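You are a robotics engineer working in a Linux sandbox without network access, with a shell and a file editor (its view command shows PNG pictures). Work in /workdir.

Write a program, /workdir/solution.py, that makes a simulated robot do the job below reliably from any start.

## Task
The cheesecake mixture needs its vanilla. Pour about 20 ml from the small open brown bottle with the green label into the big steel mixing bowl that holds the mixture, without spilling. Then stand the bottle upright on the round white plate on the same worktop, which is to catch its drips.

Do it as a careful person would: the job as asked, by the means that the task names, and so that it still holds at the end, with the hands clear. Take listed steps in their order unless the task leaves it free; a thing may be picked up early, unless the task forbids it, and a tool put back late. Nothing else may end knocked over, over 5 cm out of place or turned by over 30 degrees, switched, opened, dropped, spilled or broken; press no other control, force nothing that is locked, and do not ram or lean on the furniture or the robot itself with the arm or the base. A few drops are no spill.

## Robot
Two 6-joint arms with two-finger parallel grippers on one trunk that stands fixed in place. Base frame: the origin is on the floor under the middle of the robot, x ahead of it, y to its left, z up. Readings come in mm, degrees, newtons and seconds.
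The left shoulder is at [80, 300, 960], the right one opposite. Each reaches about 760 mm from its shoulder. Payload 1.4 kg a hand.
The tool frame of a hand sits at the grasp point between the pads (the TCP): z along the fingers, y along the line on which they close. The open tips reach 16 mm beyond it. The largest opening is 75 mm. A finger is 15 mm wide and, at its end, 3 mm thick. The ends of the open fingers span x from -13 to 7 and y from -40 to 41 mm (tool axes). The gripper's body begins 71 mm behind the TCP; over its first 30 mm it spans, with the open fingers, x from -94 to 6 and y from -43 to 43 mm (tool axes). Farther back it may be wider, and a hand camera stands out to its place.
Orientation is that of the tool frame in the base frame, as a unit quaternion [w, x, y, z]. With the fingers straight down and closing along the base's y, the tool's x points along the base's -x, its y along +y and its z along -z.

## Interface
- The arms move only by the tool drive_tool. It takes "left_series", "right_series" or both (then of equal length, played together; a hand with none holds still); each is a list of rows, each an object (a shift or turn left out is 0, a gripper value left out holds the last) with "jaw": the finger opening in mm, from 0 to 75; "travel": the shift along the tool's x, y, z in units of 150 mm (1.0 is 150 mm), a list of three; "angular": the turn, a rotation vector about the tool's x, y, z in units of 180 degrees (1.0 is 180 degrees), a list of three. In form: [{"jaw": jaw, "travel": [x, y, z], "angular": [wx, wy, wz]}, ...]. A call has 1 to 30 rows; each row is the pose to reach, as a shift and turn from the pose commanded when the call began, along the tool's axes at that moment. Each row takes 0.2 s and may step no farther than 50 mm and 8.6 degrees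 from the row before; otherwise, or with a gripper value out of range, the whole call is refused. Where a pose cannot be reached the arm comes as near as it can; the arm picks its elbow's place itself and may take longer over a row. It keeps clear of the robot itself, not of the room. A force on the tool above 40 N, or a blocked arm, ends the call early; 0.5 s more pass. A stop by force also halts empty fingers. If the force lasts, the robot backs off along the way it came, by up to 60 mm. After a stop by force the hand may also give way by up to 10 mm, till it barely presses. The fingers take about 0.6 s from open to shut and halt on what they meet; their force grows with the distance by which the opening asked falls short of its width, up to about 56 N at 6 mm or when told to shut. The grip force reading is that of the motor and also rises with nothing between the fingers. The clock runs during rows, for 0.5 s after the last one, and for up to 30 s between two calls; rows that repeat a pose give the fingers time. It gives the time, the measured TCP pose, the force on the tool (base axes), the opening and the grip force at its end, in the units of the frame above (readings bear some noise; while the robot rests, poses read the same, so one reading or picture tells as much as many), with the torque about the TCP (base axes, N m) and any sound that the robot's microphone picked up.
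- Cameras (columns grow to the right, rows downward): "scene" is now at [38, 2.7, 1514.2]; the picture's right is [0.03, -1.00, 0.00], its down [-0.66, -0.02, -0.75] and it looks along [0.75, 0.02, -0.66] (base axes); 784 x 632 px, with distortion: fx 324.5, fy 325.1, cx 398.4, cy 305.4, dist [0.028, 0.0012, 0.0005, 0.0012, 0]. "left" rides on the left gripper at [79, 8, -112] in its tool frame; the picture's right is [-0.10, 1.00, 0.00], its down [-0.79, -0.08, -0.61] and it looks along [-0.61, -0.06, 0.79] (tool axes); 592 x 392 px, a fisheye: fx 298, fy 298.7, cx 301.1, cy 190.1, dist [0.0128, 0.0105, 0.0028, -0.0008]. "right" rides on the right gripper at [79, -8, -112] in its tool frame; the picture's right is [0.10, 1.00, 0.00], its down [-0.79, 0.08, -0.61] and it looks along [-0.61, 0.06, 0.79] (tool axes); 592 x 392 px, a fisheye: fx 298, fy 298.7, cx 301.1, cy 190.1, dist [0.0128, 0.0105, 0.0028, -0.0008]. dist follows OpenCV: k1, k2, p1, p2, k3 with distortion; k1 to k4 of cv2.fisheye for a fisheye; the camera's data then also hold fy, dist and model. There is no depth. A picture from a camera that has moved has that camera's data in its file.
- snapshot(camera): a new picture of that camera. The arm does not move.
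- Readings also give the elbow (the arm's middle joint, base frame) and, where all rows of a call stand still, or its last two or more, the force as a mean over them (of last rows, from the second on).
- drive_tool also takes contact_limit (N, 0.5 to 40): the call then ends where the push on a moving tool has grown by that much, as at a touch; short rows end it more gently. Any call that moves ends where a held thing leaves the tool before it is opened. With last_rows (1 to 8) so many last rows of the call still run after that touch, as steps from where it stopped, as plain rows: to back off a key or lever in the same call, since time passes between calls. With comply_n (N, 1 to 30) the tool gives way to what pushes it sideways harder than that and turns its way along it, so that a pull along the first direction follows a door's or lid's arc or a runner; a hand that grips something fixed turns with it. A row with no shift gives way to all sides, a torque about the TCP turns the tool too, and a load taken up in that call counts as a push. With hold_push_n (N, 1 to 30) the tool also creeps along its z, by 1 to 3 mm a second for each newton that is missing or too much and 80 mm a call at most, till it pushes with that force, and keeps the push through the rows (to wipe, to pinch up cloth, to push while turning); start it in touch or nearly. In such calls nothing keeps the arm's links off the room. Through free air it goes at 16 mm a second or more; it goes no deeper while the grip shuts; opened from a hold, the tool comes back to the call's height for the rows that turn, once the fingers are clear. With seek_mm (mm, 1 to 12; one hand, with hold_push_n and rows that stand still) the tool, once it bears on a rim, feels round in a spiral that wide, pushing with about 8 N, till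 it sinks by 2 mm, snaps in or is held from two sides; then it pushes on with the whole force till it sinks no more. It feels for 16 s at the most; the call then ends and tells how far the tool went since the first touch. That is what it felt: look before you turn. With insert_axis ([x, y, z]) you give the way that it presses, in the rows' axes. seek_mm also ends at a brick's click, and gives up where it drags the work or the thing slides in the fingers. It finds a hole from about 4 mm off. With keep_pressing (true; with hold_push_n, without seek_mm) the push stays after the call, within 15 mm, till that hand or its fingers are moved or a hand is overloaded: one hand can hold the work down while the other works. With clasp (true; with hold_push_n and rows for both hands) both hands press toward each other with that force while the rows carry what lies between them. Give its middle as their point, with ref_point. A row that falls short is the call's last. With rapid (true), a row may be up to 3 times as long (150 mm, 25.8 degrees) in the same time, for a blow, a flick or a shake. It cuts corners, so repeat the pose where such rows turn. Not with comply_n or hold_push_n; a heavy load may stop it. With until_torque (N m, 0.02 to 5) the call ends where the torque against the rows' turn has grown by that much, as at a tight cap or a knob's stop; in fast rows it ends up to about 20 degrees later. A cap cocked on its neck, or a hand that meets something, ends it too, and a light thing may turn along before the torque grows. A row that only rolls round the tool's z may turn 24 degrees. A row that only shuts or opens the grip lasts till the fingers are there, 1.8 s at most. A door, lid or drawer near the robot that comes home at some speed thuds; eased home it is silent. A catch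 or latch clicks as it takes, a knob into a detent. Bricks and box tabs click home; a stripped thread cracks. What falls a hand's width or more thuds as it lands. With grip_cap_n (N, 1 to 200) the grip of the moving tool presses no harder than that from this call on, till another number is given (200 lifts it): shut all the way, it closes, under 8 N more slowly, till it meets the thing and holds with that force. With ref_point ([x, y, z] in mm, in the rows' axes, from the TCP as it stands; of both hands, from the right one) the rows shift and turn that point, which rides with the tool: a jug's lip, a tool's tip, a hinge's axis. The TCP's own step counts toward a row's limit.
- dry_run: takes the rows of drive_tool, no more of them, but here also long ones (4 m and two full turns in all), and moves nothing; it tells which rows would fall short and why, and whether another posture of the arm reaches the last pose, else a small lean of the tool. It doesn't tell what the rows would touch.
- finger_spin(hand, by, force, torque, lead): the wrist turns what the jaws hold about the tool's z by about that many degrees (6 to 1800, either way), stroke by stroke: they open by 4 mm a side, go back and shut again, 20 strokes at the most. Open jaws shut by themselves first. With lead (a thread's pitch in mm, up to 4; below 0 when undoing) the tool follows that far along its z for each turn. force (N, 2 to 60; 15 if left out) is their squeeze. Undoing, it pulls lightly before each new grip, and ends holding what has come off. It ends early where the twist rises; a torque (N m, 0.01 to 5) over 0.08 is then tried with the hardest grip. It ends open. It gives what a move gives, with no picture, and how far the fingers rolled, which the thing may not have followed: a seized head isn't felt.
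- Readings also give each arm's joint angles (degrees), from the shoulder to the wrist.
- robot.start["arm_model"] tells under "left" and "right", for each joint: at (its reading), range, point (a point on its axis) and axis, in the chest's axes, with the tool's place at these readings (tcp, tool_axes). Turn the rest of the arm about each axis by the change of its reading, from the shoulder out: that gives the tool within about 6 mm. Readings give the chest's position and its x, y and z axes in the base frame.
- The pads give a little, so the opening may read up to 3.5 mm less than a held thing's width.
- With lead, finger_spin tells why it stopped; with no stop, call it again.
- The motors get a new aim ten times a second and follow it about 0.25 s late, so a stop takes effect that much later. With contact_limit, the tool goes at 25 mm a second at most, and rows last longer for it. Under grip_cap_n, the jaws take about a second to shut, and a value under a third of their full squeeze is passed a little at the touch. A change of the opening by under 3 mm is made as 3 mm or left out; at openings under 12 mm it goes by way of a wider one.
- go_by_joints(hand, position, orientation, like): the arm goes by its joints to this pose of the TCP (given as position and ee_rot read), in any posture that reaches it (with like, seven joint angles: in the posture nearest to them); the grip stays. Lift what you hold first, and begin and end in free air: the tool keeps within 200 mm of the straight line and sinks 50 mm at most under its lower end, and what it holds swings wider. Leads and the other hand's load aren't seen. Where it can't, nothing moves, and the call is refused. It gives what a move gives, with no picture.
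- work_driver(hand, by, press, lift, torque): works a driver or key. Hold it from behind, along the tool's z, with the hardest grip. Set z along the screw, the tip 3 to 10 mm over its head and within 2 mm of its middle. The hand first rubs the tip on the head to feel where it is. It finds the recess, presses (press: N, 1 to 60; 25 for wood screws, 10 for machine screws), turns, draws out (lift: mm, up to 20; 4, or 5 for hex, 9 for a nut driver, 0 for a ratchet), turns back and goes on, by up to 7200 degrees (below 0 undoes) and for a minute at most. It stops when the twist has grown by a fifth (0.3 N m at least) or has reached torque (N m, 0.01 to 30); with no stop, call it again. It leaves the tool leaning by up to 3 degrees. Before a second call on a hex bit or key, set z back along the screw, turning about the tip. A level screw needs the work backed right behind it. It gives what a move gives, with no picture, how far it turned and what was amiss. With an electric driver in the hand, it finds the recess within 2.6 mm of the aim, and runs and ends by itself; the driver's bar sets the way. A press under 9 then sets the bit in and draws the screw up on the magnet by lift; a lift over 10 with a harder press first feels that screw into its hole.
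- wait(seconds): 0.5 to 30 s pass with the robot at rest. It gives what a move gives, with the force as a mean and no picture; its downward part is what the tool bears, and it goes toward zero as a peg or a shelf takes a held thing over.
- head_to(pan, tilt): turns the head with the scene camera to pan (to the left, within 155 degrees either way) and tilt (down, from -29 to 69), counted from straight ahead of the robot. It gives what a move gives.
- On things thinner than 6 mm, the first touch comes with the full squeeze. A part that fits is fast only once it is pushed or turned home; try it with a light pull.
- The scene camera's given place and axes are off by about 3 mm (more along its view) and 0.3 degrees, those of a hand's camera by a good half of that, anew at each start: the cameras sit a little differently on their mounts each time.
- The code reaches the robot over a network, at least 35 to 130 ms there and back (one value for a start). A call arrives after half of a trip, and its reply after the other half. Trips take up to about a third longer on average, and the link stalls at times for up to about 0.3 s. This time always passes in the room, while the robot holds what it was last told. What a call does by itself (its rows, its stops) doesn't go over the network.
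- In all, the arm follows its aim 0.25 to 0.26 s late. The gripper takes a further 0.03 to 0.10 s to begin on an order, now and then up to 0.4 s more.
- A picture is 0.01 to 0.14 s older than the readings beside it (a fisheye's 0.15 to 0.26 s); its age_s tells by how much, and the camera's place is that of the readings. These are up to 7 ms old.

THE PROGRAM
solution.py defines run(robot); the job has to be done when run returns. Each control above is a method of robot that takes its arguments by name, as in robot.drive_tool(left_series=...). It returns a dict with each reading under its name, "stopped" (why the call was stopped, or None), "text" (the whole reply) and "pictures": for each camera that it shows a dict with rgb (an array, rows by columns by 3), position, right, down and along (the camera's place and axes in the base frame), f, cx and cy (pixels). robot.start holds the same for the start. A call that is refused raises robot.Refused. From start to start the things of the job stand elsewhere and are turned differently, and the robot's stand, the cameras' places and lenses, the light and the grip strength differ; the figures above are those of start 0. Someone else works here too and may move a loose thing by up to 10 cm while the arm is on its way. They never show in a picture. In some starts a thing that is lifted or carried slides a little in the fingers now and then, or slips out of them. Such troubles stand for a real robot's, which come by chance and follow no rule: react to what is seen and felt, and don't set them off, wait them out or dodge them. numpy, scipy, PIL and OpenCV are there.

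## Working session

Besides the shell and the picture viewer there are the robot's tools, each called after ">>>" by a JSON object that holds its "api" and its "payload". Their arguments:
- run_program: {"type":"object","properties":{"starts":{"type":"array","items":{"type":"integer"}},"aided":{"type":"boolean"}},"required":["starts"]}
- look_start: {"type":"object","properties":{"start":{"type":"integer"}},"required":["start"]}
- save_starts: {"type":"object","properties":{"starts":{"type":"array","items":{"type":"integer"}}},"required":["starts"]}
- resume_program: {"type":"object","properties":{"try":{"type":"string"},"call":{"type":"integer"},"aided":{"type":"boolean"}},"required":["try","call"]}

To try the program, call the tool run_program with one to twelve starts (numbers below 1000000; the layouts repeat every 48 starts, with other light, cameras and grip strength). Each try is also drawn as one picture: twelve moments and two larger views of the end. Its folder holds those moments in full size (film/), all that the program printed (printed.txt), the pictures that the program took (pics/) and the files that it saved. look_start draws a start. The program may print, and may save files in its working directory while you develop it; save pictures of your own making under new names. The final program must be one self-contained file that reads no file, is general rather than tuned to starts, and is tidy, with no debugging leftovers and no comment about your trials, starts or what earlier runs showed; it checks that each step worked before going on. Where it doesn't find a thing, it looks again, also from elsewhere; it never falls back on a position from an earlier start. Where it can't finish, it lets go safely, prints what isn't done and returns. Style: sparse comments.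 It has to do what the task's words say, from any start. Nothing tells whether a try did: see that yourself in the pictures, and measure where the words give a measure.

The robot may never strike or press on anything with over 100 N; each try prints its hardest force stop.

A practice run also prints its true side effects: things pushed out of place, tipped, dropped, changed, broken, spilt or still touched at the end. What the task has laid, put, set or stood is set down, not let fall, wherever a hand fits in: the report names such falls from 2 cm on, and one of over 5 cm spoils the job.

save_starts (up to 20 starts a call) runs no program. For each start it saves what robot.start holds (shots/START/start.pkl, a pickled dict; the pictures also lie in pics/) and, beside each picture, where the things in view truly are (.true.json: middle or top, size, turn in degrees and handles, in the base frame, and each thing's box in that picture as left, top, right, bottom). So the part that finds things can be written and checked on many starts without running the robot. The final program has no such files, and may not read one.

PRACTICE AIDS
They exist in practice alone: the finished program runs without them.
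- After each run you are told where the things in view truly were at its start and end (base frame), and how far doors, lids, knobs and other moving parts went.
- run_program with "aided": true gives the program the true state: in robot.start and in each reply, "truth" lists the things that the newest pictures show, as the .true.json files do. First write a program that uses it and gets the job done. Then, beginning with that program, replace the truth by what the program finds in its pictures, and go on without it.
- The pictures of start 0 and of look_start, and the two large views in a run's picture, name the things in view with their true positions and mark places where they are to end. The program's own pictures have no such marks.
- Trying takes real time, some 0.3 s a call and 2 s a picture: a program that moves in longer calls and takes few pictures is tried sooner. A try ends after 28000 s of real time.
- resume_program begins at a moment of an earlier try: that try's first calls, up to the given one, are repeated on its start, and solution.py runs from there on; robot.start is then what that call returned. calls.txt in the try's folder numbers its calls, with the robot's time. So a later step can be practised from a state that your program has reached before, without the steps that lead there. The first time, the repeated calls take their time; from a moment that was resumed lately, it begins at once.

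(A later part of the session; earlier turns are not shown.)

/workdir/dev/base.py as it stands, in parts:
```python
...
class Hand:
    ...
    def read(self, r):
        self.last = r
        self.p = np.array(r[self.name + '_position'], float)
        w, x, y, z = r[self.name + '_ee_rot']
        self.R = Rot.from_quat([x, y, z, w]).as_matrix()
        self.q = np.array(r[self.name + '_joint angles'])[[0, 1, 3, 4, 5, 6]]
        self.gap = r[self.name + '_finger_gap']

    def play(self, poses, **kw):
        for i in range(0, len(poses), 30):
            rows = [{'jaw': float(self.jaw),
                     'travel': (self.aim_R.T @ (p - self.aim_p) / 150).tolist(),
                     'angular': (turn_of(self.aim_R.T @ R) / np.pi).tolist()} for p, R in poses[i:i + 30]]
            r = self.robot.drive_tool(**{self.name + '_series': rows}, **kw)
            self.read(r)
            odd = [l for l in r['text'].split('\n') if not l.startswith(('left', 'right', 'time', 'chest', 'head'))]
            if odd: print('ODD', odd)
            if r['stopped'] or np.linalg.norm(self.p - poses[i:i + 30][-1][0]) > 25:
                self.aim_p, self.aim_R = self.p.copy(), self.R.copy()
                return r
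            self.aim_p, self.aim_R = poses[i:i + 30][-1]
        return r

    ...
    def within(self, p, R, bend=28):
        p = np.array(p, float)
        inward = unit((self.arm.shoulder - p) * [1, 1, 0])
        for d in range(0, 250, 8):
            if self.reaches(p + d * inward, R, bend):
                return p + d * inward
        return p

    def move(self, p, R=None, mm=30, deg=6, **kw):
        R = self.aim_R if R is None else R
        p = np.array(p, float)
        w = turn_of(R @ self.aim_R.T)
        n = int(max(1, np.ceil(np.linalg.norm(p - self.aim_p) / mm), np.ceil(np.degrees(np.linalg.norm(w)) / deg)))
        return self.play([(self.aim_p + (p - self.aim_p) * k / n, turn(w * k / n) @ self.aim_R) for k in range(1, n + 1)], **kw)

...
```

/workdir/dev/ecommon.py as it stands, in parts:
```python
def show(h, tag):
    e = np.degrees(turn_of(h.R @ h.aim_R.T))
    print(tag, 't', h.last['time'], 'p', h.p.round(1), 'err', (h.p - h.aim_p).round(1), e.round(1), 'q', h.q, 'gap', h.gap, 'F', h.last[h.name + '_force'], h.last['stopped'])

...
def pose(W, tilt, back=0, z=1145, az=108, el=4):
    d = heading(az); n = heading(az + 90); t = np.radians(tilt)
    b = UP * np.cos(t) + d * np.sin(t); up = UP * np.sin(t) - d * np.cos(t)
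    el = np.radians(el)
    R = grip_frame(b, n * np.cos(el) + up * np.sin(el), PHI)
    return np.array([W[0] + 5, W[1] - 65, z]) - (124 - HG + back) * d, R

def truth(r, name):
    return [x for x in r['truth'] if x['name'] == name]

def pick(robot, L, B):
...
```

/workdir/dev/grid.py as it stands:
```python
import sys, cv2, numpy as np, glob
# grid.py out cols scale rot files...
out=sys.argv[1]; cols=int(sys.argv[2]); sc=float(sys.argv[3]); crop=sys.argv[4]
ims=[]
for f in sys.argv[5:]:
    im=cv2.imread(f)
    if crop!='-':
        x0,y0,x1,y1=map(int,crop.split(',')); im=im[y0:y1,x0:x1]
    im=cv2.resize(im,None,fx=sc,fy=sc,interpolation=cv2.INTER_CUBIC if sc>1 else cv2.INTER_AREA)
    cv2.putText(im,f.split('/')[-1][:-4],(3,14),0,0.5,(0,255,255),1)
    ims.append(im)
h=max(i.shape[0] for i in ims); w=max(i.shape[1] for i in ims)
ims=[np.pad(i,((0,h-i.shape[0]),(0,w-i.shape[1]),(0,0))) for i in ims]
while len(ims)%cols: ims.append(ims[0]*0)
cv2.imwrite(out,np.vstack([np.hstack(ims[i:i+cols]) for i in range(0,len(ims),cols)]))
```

>>> {"api": "run_program", "payload": {"starts": [8], "aided": true}}

```text
start 8: the program ran to its end; ended at 59 s after 73 calls; force stops 0; side effects: vanilla bottle is still touched; picture: runs/005_start8/film.png
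truly, at the start (base frame, mm): vanilla extract bottle middle [540.0, -59.0, 962.0], turned -81.0 degrees; steel mixing bowl middle [649.0, 231.0, 973.0], turned -45.0 degrees; side plate middle [638.0, -232.0, 910.0], turned 125.0 degrees; mixer speed switch middle [368.0, 355.0, 1014.0], slid to -0.0 (shut 0.0, open 21.0); hand mixer middle [428.0, 326.0, 1002.0], turned -26.0 degrees; beater middle [528.0, 258.0, 1057.0], turned 64.0 degrees; beater middle [543.0, 291.0, 1057.0], turned 64.0 degrees; front left ring key middle [643.0, 127.0, 903.0], slid to -0.0 (shut 0.0, open 2.0); back left ring key middle [661.0, 108.0, 903.0], slid to -0.0 (shut 0.0, open 2.0); right pan cupboard door middle [391.0, 286.0, 509.0], turned to 0.0 degrees (shut 0.0, open 92.0); top baking drawer middle [764.0, -205.0, 756.0], slid to 0.0 (shut 0.0, open 380.0); bamboo chopping board middle [607.0, 507.0, 911.0], turned -47.0 degrees; front right ring key middle [680.0, 90.0, 903.0], slid to -0.0 (shut 0.0, open 2.0); dessert glass middle [378.0, 653.0, 941.0], turned -45.0 degrees; black bottle cap middle [785.0, -148.0, 908.0], turned -45.0 degrees; strawberry middle [582.0, 554.0, 941.0], turned -25.0 degrees
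truly, at the end (base frame, mm): vanilla extract bottle middle [602.0, 36.0, 1111.0], turned -29.0 degrees; steel mixing bowl middle [649.0, 231.0, 973.0], turned -45.0 degrees; side plate middle [638.0, -232.0, 910.0], turned 125.0 degrees; beater middle [528.0, 258.0, 1057.0], turned 64.0 degrees; back left ring key middle [661.0, 108.0, 903.0], slid to -0.0 (shut 0.0, open 2.0); front right ring key middle [680.0, 90.0, 903.0], slid to -0.0 (shut 0.0, open 2.0); front left ring key middle [643.0, 127.0, 903.0], slid to -0.0 (shut 0.0, open 2.0); back right ring key middle [698.0, 71.0, 903.0], slid to -0.0 (shut 0.0, open 2.0); hob minus key middle [724.0, 45.0, 903.0], slid to -0.0 (shut 0.0, open 2.0); hob plus key middle [744.0, 25.0, 903.0], slid to -0.0 (shut 0.0, open 2.0); beater middle [543.0, 291.0, 1057.0], turned 64.0 degrees; hob power key middle [770.0, -1.0, 903.0], slid to -0.0 (shut 0.0, open 2.0); mixer cord middle [846.0, 116.0, 909.0]; black bottle cap middle [785.0, -148.0, 908.0], turned -45.0 degrees; hand mixer middle [428.0, 326.0, 1002.0], turned -26.0 degrees; beater eject button middle [373.0, 352.0, 1062.0], slid to -0.0 (shut 0.0, open 5.0)
truly, parts that move: mixer speed switch slides from 0 (shut) to 21 (open) mm: -0 at the start, -0 to -0 on the way, -0 at the end; front left ring key slides from 0 (shut) to 2 (open) mm: -0 at the start, -0 to -0 on the way, -0 at the end; back left ring key slides from 0 (shut) to 2 (open) mm: -0 at the start, -0 to -0 on the way, -0 at the end; right pan cupboard door turns from 0 (shut) to 92 (open) degrees: 0 at the start, 0 to 0 on the way, 0 at the end; top baking drawer slides from 0 (shut) to 380 (open) mm: 0 at the start, 0 to 0 on the way, 0 at the end; front right ring key slides from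 0 (shut) to 2 (open) mm: -0 at the start, -0 to -0 on the way, -0 at the end; back right ring key slides from 0 (shut) to 2 (open) mm: -0 at the start, -0 to -0 on the way, -0 at the end; hob minus key slides from 0 (shut) to 2 (open) mm: -0 at the start, -0 to -0 on the way, -0 at the end
0], 'yaw': 13.0, 'tilt': 83, 'foot_top_z': [1095.0, 1179.0]}]
tilt 84 t 35.3 p [ 673.5  107.2 1143. ] err [ 0.3  0.2 -2. ] [-0.3  1.1  0. ] q [15.6 29.1 78.  -9.6 98.  87.8] gap 48.0 F [5.7, -2.0, -0.3] None
[{'name': 'vanilla extract bottle', 'centre': [677.0, 104.0, 1136.0], 'size': [49.0, 49.0, 124.0], 'yaw': 14.0, 'tilt': 84, 'foot_top_z': [1095.0, 1177.0]}]
tilt 85 t 37.7 p [ 673.6  107.5 1143.7] err [ 0.4  0.5 -1.3] [-0.1  1.1  0.2] q [ 15.6  29.   78.5 -10.5  98.   88.6] gap 48.0 F [8.4, -3.2, 0.8] None
[{'name': 'vanilla extract bottle', 'centre': [677.0, 104.0, 1136.0], 'size': [49.0, 49.0, 124.0], 'yaw': 15.0, 'tilt': 85, 'foot_top_z': [1096.0, 1176.0]}]
tilt 86 t 40.2 p [ 673.5  107.6 1144.7] err [ 0.3  0.6 -0.3] [-0.2  1.   0.3] q [ 15.6  29.   79.1 -11.7  98.   89.4] gap 48.0 F [9.7, -3.2, 0.8] None
[{'name': 'vanilla extract bottle', 'centre': [677.0, 104.0, 1137.0], 'size': [49.0, 49.0, 124.0], 'yaw': 17.0, 'tilt': 86, 'foot_top_z': [1098.0, 1176.0]}]
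tilt 87 t 42.6 p [ 673.7  107.5 1146.5] err [0.5 0.5 1.5] [-0.3  0.9 -0.1] q [ 15.4  29.   79.3 -12.6  97.5  90.1] gap 48.0 F [5.6, -2.6, -1.7] None
[{'name': 'vanilla extract bottle', 'centre': [677.0, 104.0, 1139.0], 'size': [49.0, 49.0, 124.0], 'yaw': 18.0, 'tilt': 87, 'foot_top_z': [1101.0, 1177.0]}]
tilt 88 t 45.1 p [ 673.7  107.6 1147.3] err [0.5 0.6 2.3] [-0.2  0.9  0. ] q [ 15.4  29.   79.6 -13.2  97.4  91. ] gap 48.0 F [9.4, -3.6, 1.1] None
[{'name': 'vanilla extract bottle', 'centre': [677.0, 104.0, 1139.0], 'size': [49.0, 49.0, 124.0], 'yaw': 19.0, 'tilt': 88, 'foot_top_z': [1103.0, 1176.0]}]
tilt 89 t 47.6 p [ 673.8  107.3 1148. ] err [0.6 0.3 3. ] [-0.2  0.6  0. ] q [ 15.5  29.   80.4 -14.8  97.5  91.8] gap 48.0 F [6.7, -1.7, -0.3] None
[{'name': 'vanilla extract bottle', 'centre': [677.0, 104.0, 1141.0], 'size': [49.0, 49.0, 124.0], 'yaw': 20.0, 'tilt': 89, 'foot_top_z': [1105.0, 1176.0]}]
tilt 90 t 50.2 p [ 673.7  107.4 1149.1] err [0.5 0.4 4.1] [-0.3  0.6  0.2] q [ 15.5  29.   80.8 -15.7  97.5  92.6] gap 48.0 F [5.7, -1.4, -0.1] None
[{'name': 'vanilla extract bottle', 'centre': [677.0, 104.0, 1142.0], 'size': [49.0, 49.0, 124.0], 'yaw': 21.0, 'tilt': 90, 'foot_top_z': [1107.0, 1177.0]}]
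way t 56.9 p [ 663.6   61.8 1156.4] err [-5.8  3.  21.4] [-1.8 -1.4 -0.3] q [ 24.3  45.7  29.7  35.8 113.4  59.6] gap 48.0 F [-10.2, 4.7, -6.9] None
way t 58.9 p [ 602.5   36.3 1113.8] err [-2.8  0.6 23.8] [-2.  -1.8 -0.6] q [ 34.3  47.6  26.4  50.1 131.8  43.7] gap 48.0 F [5.7, -4.2, 3.1] None
```

```bash
cd /workdir; P=runs/005_start8/pics; grep -v "^\[{" runs/005_start8/printed.txt | cut -c1-170 | head -17; ls $P | grep png | tr '\n' ' '; L=($(ls $P/*_left.png)); R=($(ls $P/*_right.png)); S=($(ls $P/*_scene.png)); python3 dev/grid.py dev/z.png 3 1 - ${L[-8]} ${L[-5]} ${L[-1]} ${R[-8]} ${R[-5]} ${R[-1]}; python3 dev/grid.py dev/z2.png 2 2.2 180,120,560,380 ${S[-3]} ${S[-1]}
```

```text
up t 1.4 p [299.3 213.9 992.3] err [-0.4  0.  -3. ] [ 0.   0.6 -0.2] q [16.6  5.3 96.3 78.5 89.5 16.4] gap 75.0 F [-3.0, 1.4, -2.9] None
pre t 4.4 p [ 449.4  -16.1 1007.6] err [0.2 1.  5.6] [-0.6 -0.   0.1] q [ 43.8  10.2 109.   -2.3 106.9   9.1] gap 75.0 F [-1.8, 3.3, 1.0] None
pre2 t 5.7 p [486.4 -34.  962.4] err [-3.7  1.9  0.4] [0.1 0.4 0.3] q [ 42.2  21.8 104.2  -8.4 105.8   8.1] gap 75.0 F [-5.4, 5.1, -0.1] None
at t 7.3 p [537.9 -58.9 966.9] err [-2.1  0.1  4.9] [-0.6 -0.5  0.3] q [ 40.3  32.5  87.8  -4.1 104.1   7.2] gap 75.0 F [-4.7, 5.2, -0.1] None
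grip t 8.9 p [539.2 -58.6 967.1] err [-0.8  0.4  5.1] [-0.7 -0.2 -0. ] q [ 40.   32.7  87.5  -4.  103.5   7.2] gap 48.4 F [-3.9, 2.5, 0.2] None
lift t 10.2 p [535.5 -55.5 991.5] err [0. 0. 0.] [0. 0. 0.] q [ 40.   32.5  78.5  10.  103.5   7.2] gap 48.4 F [-1.0, 0.1, -4.7] None
way t 12.7 p [ 600.4   33.7 1111.1] err [-4.9 -2.  21.1] [-1.4 -1.2 -1.5] q [ 34.6  47.2  27.5  49.9 131.4  43.1] gap 48.0 F [-9.1, 7.5, -6.8] None
way t 14.5 p [ 664.2   60.4 1150.8] err [-5.2  1.6 15.8] [-0.3 -0.7 -0.4] q [ 24.5  47.3  27.1  37.5 113.8  58.5] gap 48.0 F [2.7, -1.9, 1.7] None
way t 15.8 p [ 671.   109.5 1143.7] err [-2.2  2.5 -1.3] [0.2 1.  0.1] q [ 16.7  31.4  64.   10.  101.9  71.9] gap 48.0 F [11.3, -3.0, 3.1] None
up t 17.2 p [ 396.6 -300.2  989.1] err [-0.8  0.3 -5.3] [0.  0.6 0. ] q [-0.2 25.2 71.7 83.6 89.6 -0.2] gap 75.0 F [-3.2, -0.4, -3.1] None
look t 20.5 p [ 526.6  -41.  1082.2] err [-2.4 -2.   2.2] [-0.4  0.1 -0.4] q [ 23.6  25.9  62.7  41.1  67.9 -17.6] gap 75.0 F [3.0, 0.3, 3.0] None
tilt 72 t 21.9 p [ 672.8  108.  1143.8] err [-0.4  1.  -1.2] [-0.2  1.3 -0.1] q [16.2 30.3 69.2  3.2 99.8 77.8] gap 48.0 F [9.5, -2.7, 2.3] None
tilt 76 t 24.8 p [ 672.3  108.  1142.3] err [-0.9  1.  -2.7] [-0.   1.4  0. ] q [15.9 29.5 72.7 -1.1 99.2 81. ] gap 48.0 F [6.5, -3.0, -0.4] None
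tilt 79 t 27.5 p [ 673.1  107.3 1143.2] err [-0.1  0.3 -1.8] [0.2 1.2 0.1] q [15.9 29.4 74.6 -4.3 98.9 83.3] gap 48.0 F [6.9, -2.0, 1.4] None
tilt 81 t 30.1 p [ 673.   107.6 1144.4] err [-0.2  0.6 -0.6] [-0.1  1.4 -0.2] q [15.6 29.2 75.5 -5.7 98.1 85.2] gap 48.0 F [7.1, -2.2, 0.4] None
tilt 83 t 32.8 p [ 673.4  107.5 1143.9] err [ 0.2  0.5 -1.1] [-0.1  1.1 -0. ] q [15.6 29.1 77.2 -8.5 98.  86.7] gap 48.0 F [6.1, -2.3, -0.8] None
tilt 84 t 35.3 p [ 673.5  107.2 1143. ] err [ 0.3  0.2 -2. ] [-0.3  1.1  0. ] q [15.6 29.1 78.  -9.6 98.  87.8] gap 48.0 F [5.7, -2.0, -0.3] None
000_left.png 000_right.png 000_scene.png 003_left.png 006_left.png 008_left.png 010_left.png 019_scene.png 022_left.png 023_right.png 027_left.png 028_right.png 031_left.png 032_right.png 036_left.png 037_right.png 040_left.png 041_right.png 045_left.png 046_right.png 049_left.png 050_right.png 053_left.png 054_right.png 058_left.png 059_right.png 062_left.png 063_right.png 067_left.png 068_right.png 071_left.png 072_right.png 073_scene.png 075_left.png 076_right.png 077_scene.png 082_scene.png 
```

View /workdir/dev/z.png

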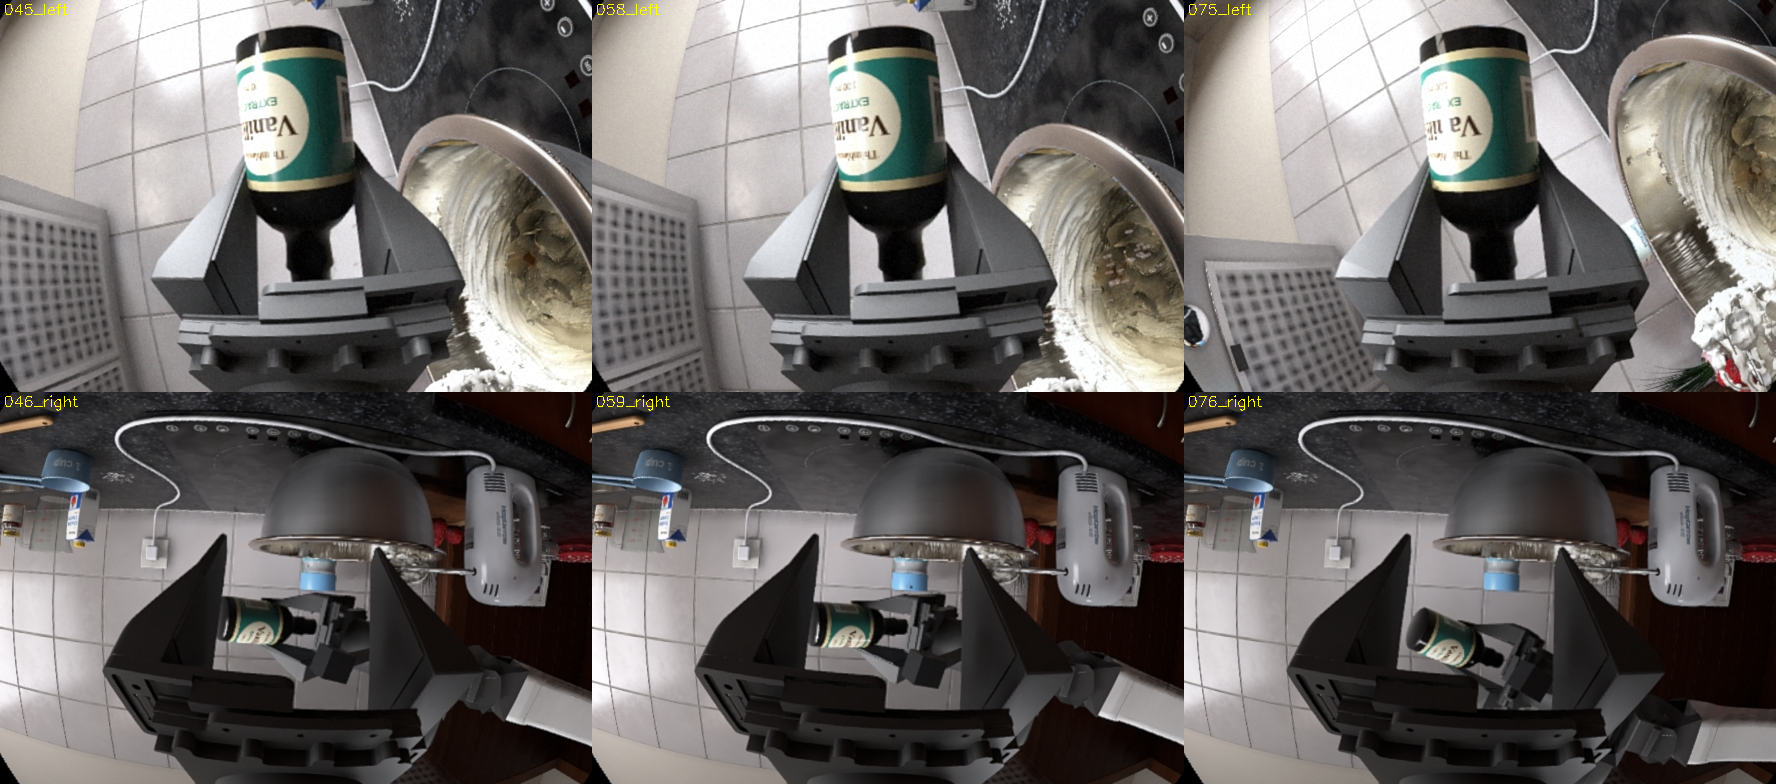

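View /workdir/dev/z2.png

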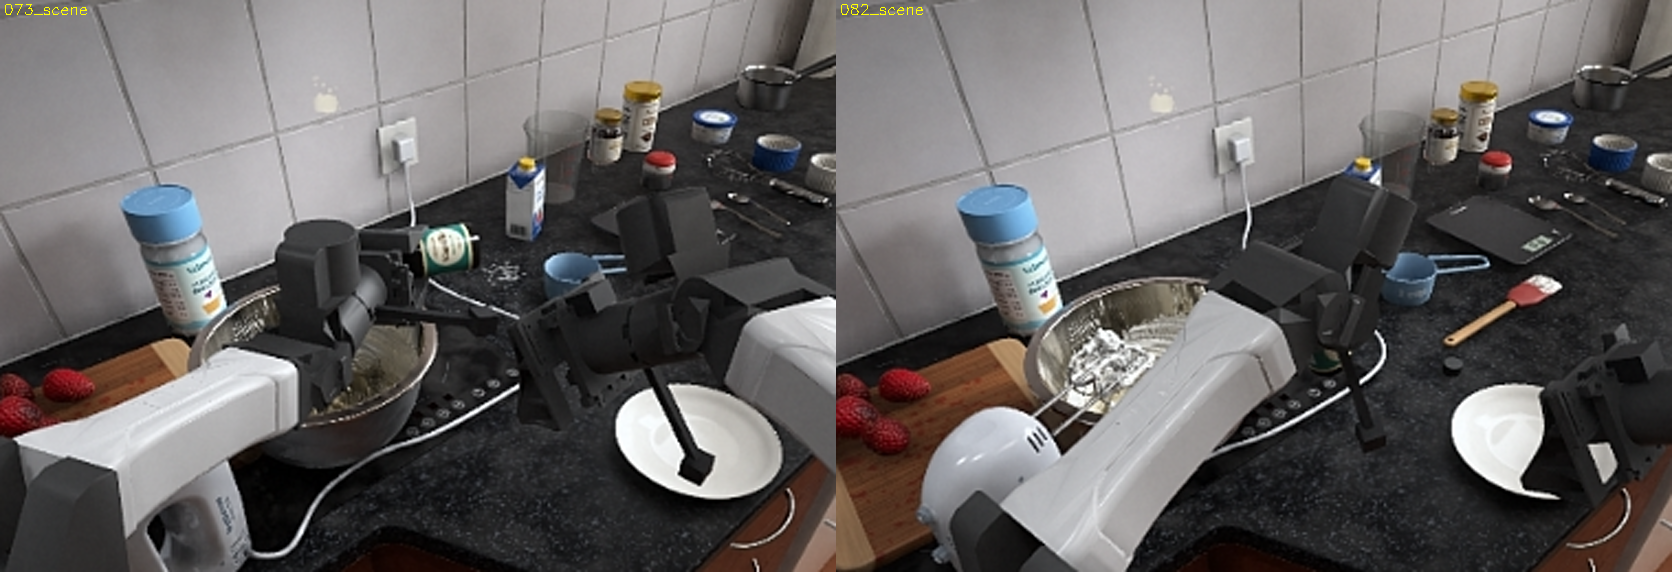

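```bash
cd /workdir; P=runs/005_start8/pics; L=($(ls $P/*_left.png)); R=($(ls $P/*_right.png)); python3 dev/grid.py dev/z1.png 7 2 470,180,592,340 ${L[@]: -8:7}; python3 dev/grid.py dev/z2.png 7 4 290,140,351,250 ${R[@]: -8:7};python3 -c "
import cv2,numpy as np
a=cv2.imread('dev/z1.png');b=cv2.imread('dev/z2.png');im=np.vstack([a,b[:,:a.shape[1]]]);cv2.imwrite('dev/z.png',im)"
```

```text
(no output)
```

View /workdir/dev/z.png

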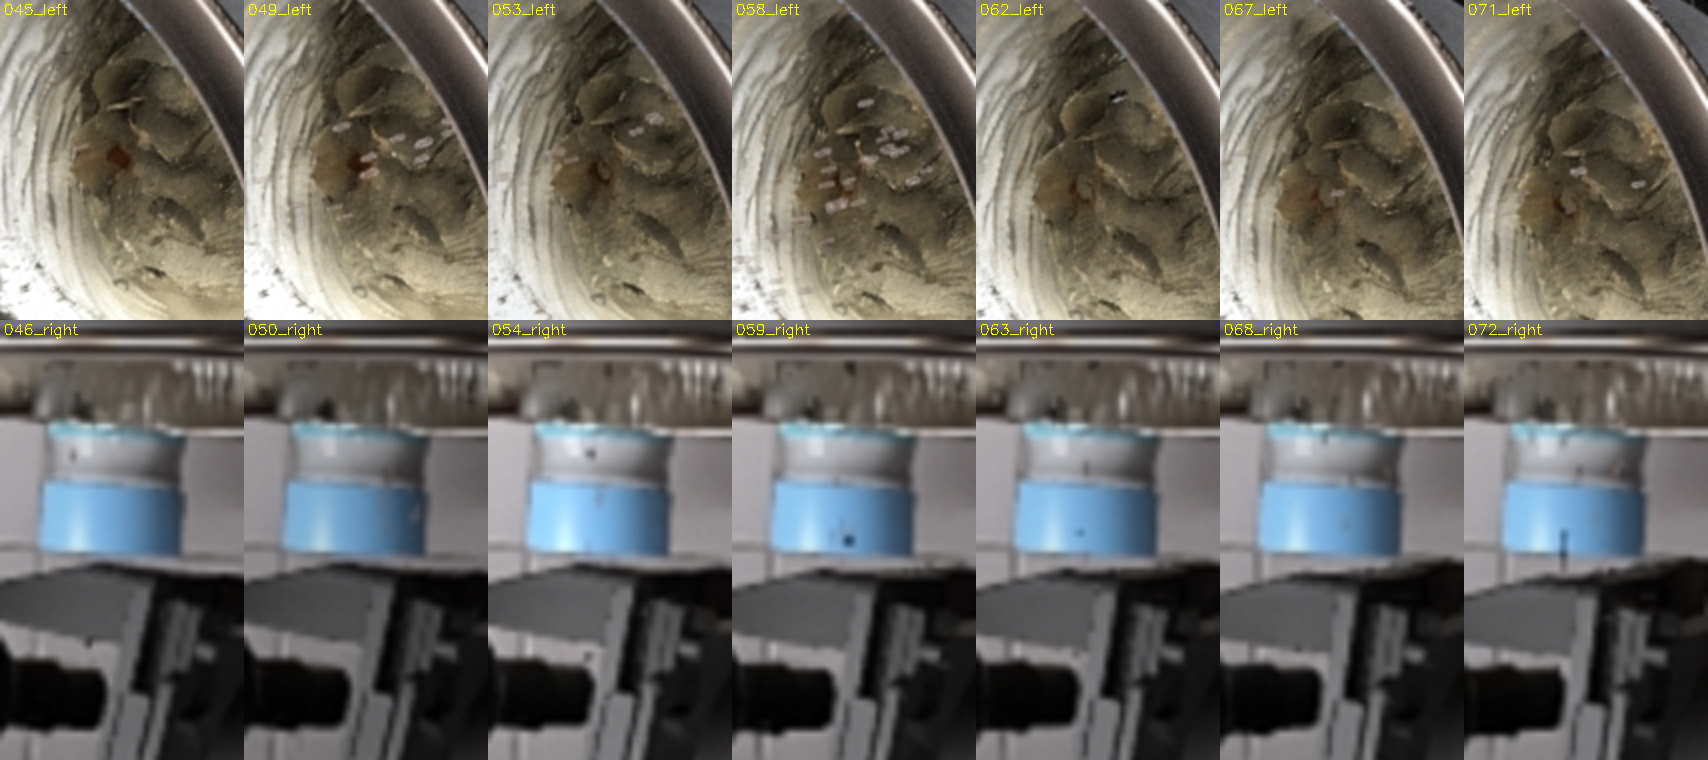

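```bash
cd /workdir; grep ODD runs/*/printed.txt | head; sed -i "s/if r\['stopped'\] or np.linalg.norm(self.p - poses\[i:i + 30\]\[-1\]\[0\]) > 25:/if r['stopped']:/" dev/base.py
cat >> dev/ecommon.py <<'E'

def dump(robot, L):
    W = np.array([520., 60., 0])
    for tilt, z in [(0, 1050), (45, 1070), (112, 1050)]:
        p, R = pose(W, tilt, 0, z, az=75, el=0)
        if tilt == 0: R = L.aim_R
        L.move(L.within(p, R), R); show(L, 'dump')
    r = robot.wait(seconds=20); L.read(r); show(L, 'dumped')
E
cat > dev/e3.py <<'E'
def run(robot):
    B = np.array(truth(robot.start, 'vanilla extract bottle')[0]['centre'])
    L = Hand(robot, 'left')
    pick(robot, L, B)
    r = robot.wait(seconds=1); L.read(r); show(L, 'waited')
    print(truth(robot.snapshot(camera='left'), 'vanilla extract bottle'))
    dump(robot, L)
    print(truth(robot.snapshot(camera='left'), 'vanilla extract bottle'))
E
cat dev/base.py dev/ecommon.py dev/e3.py > solution.py
```

```text
(no output)
```

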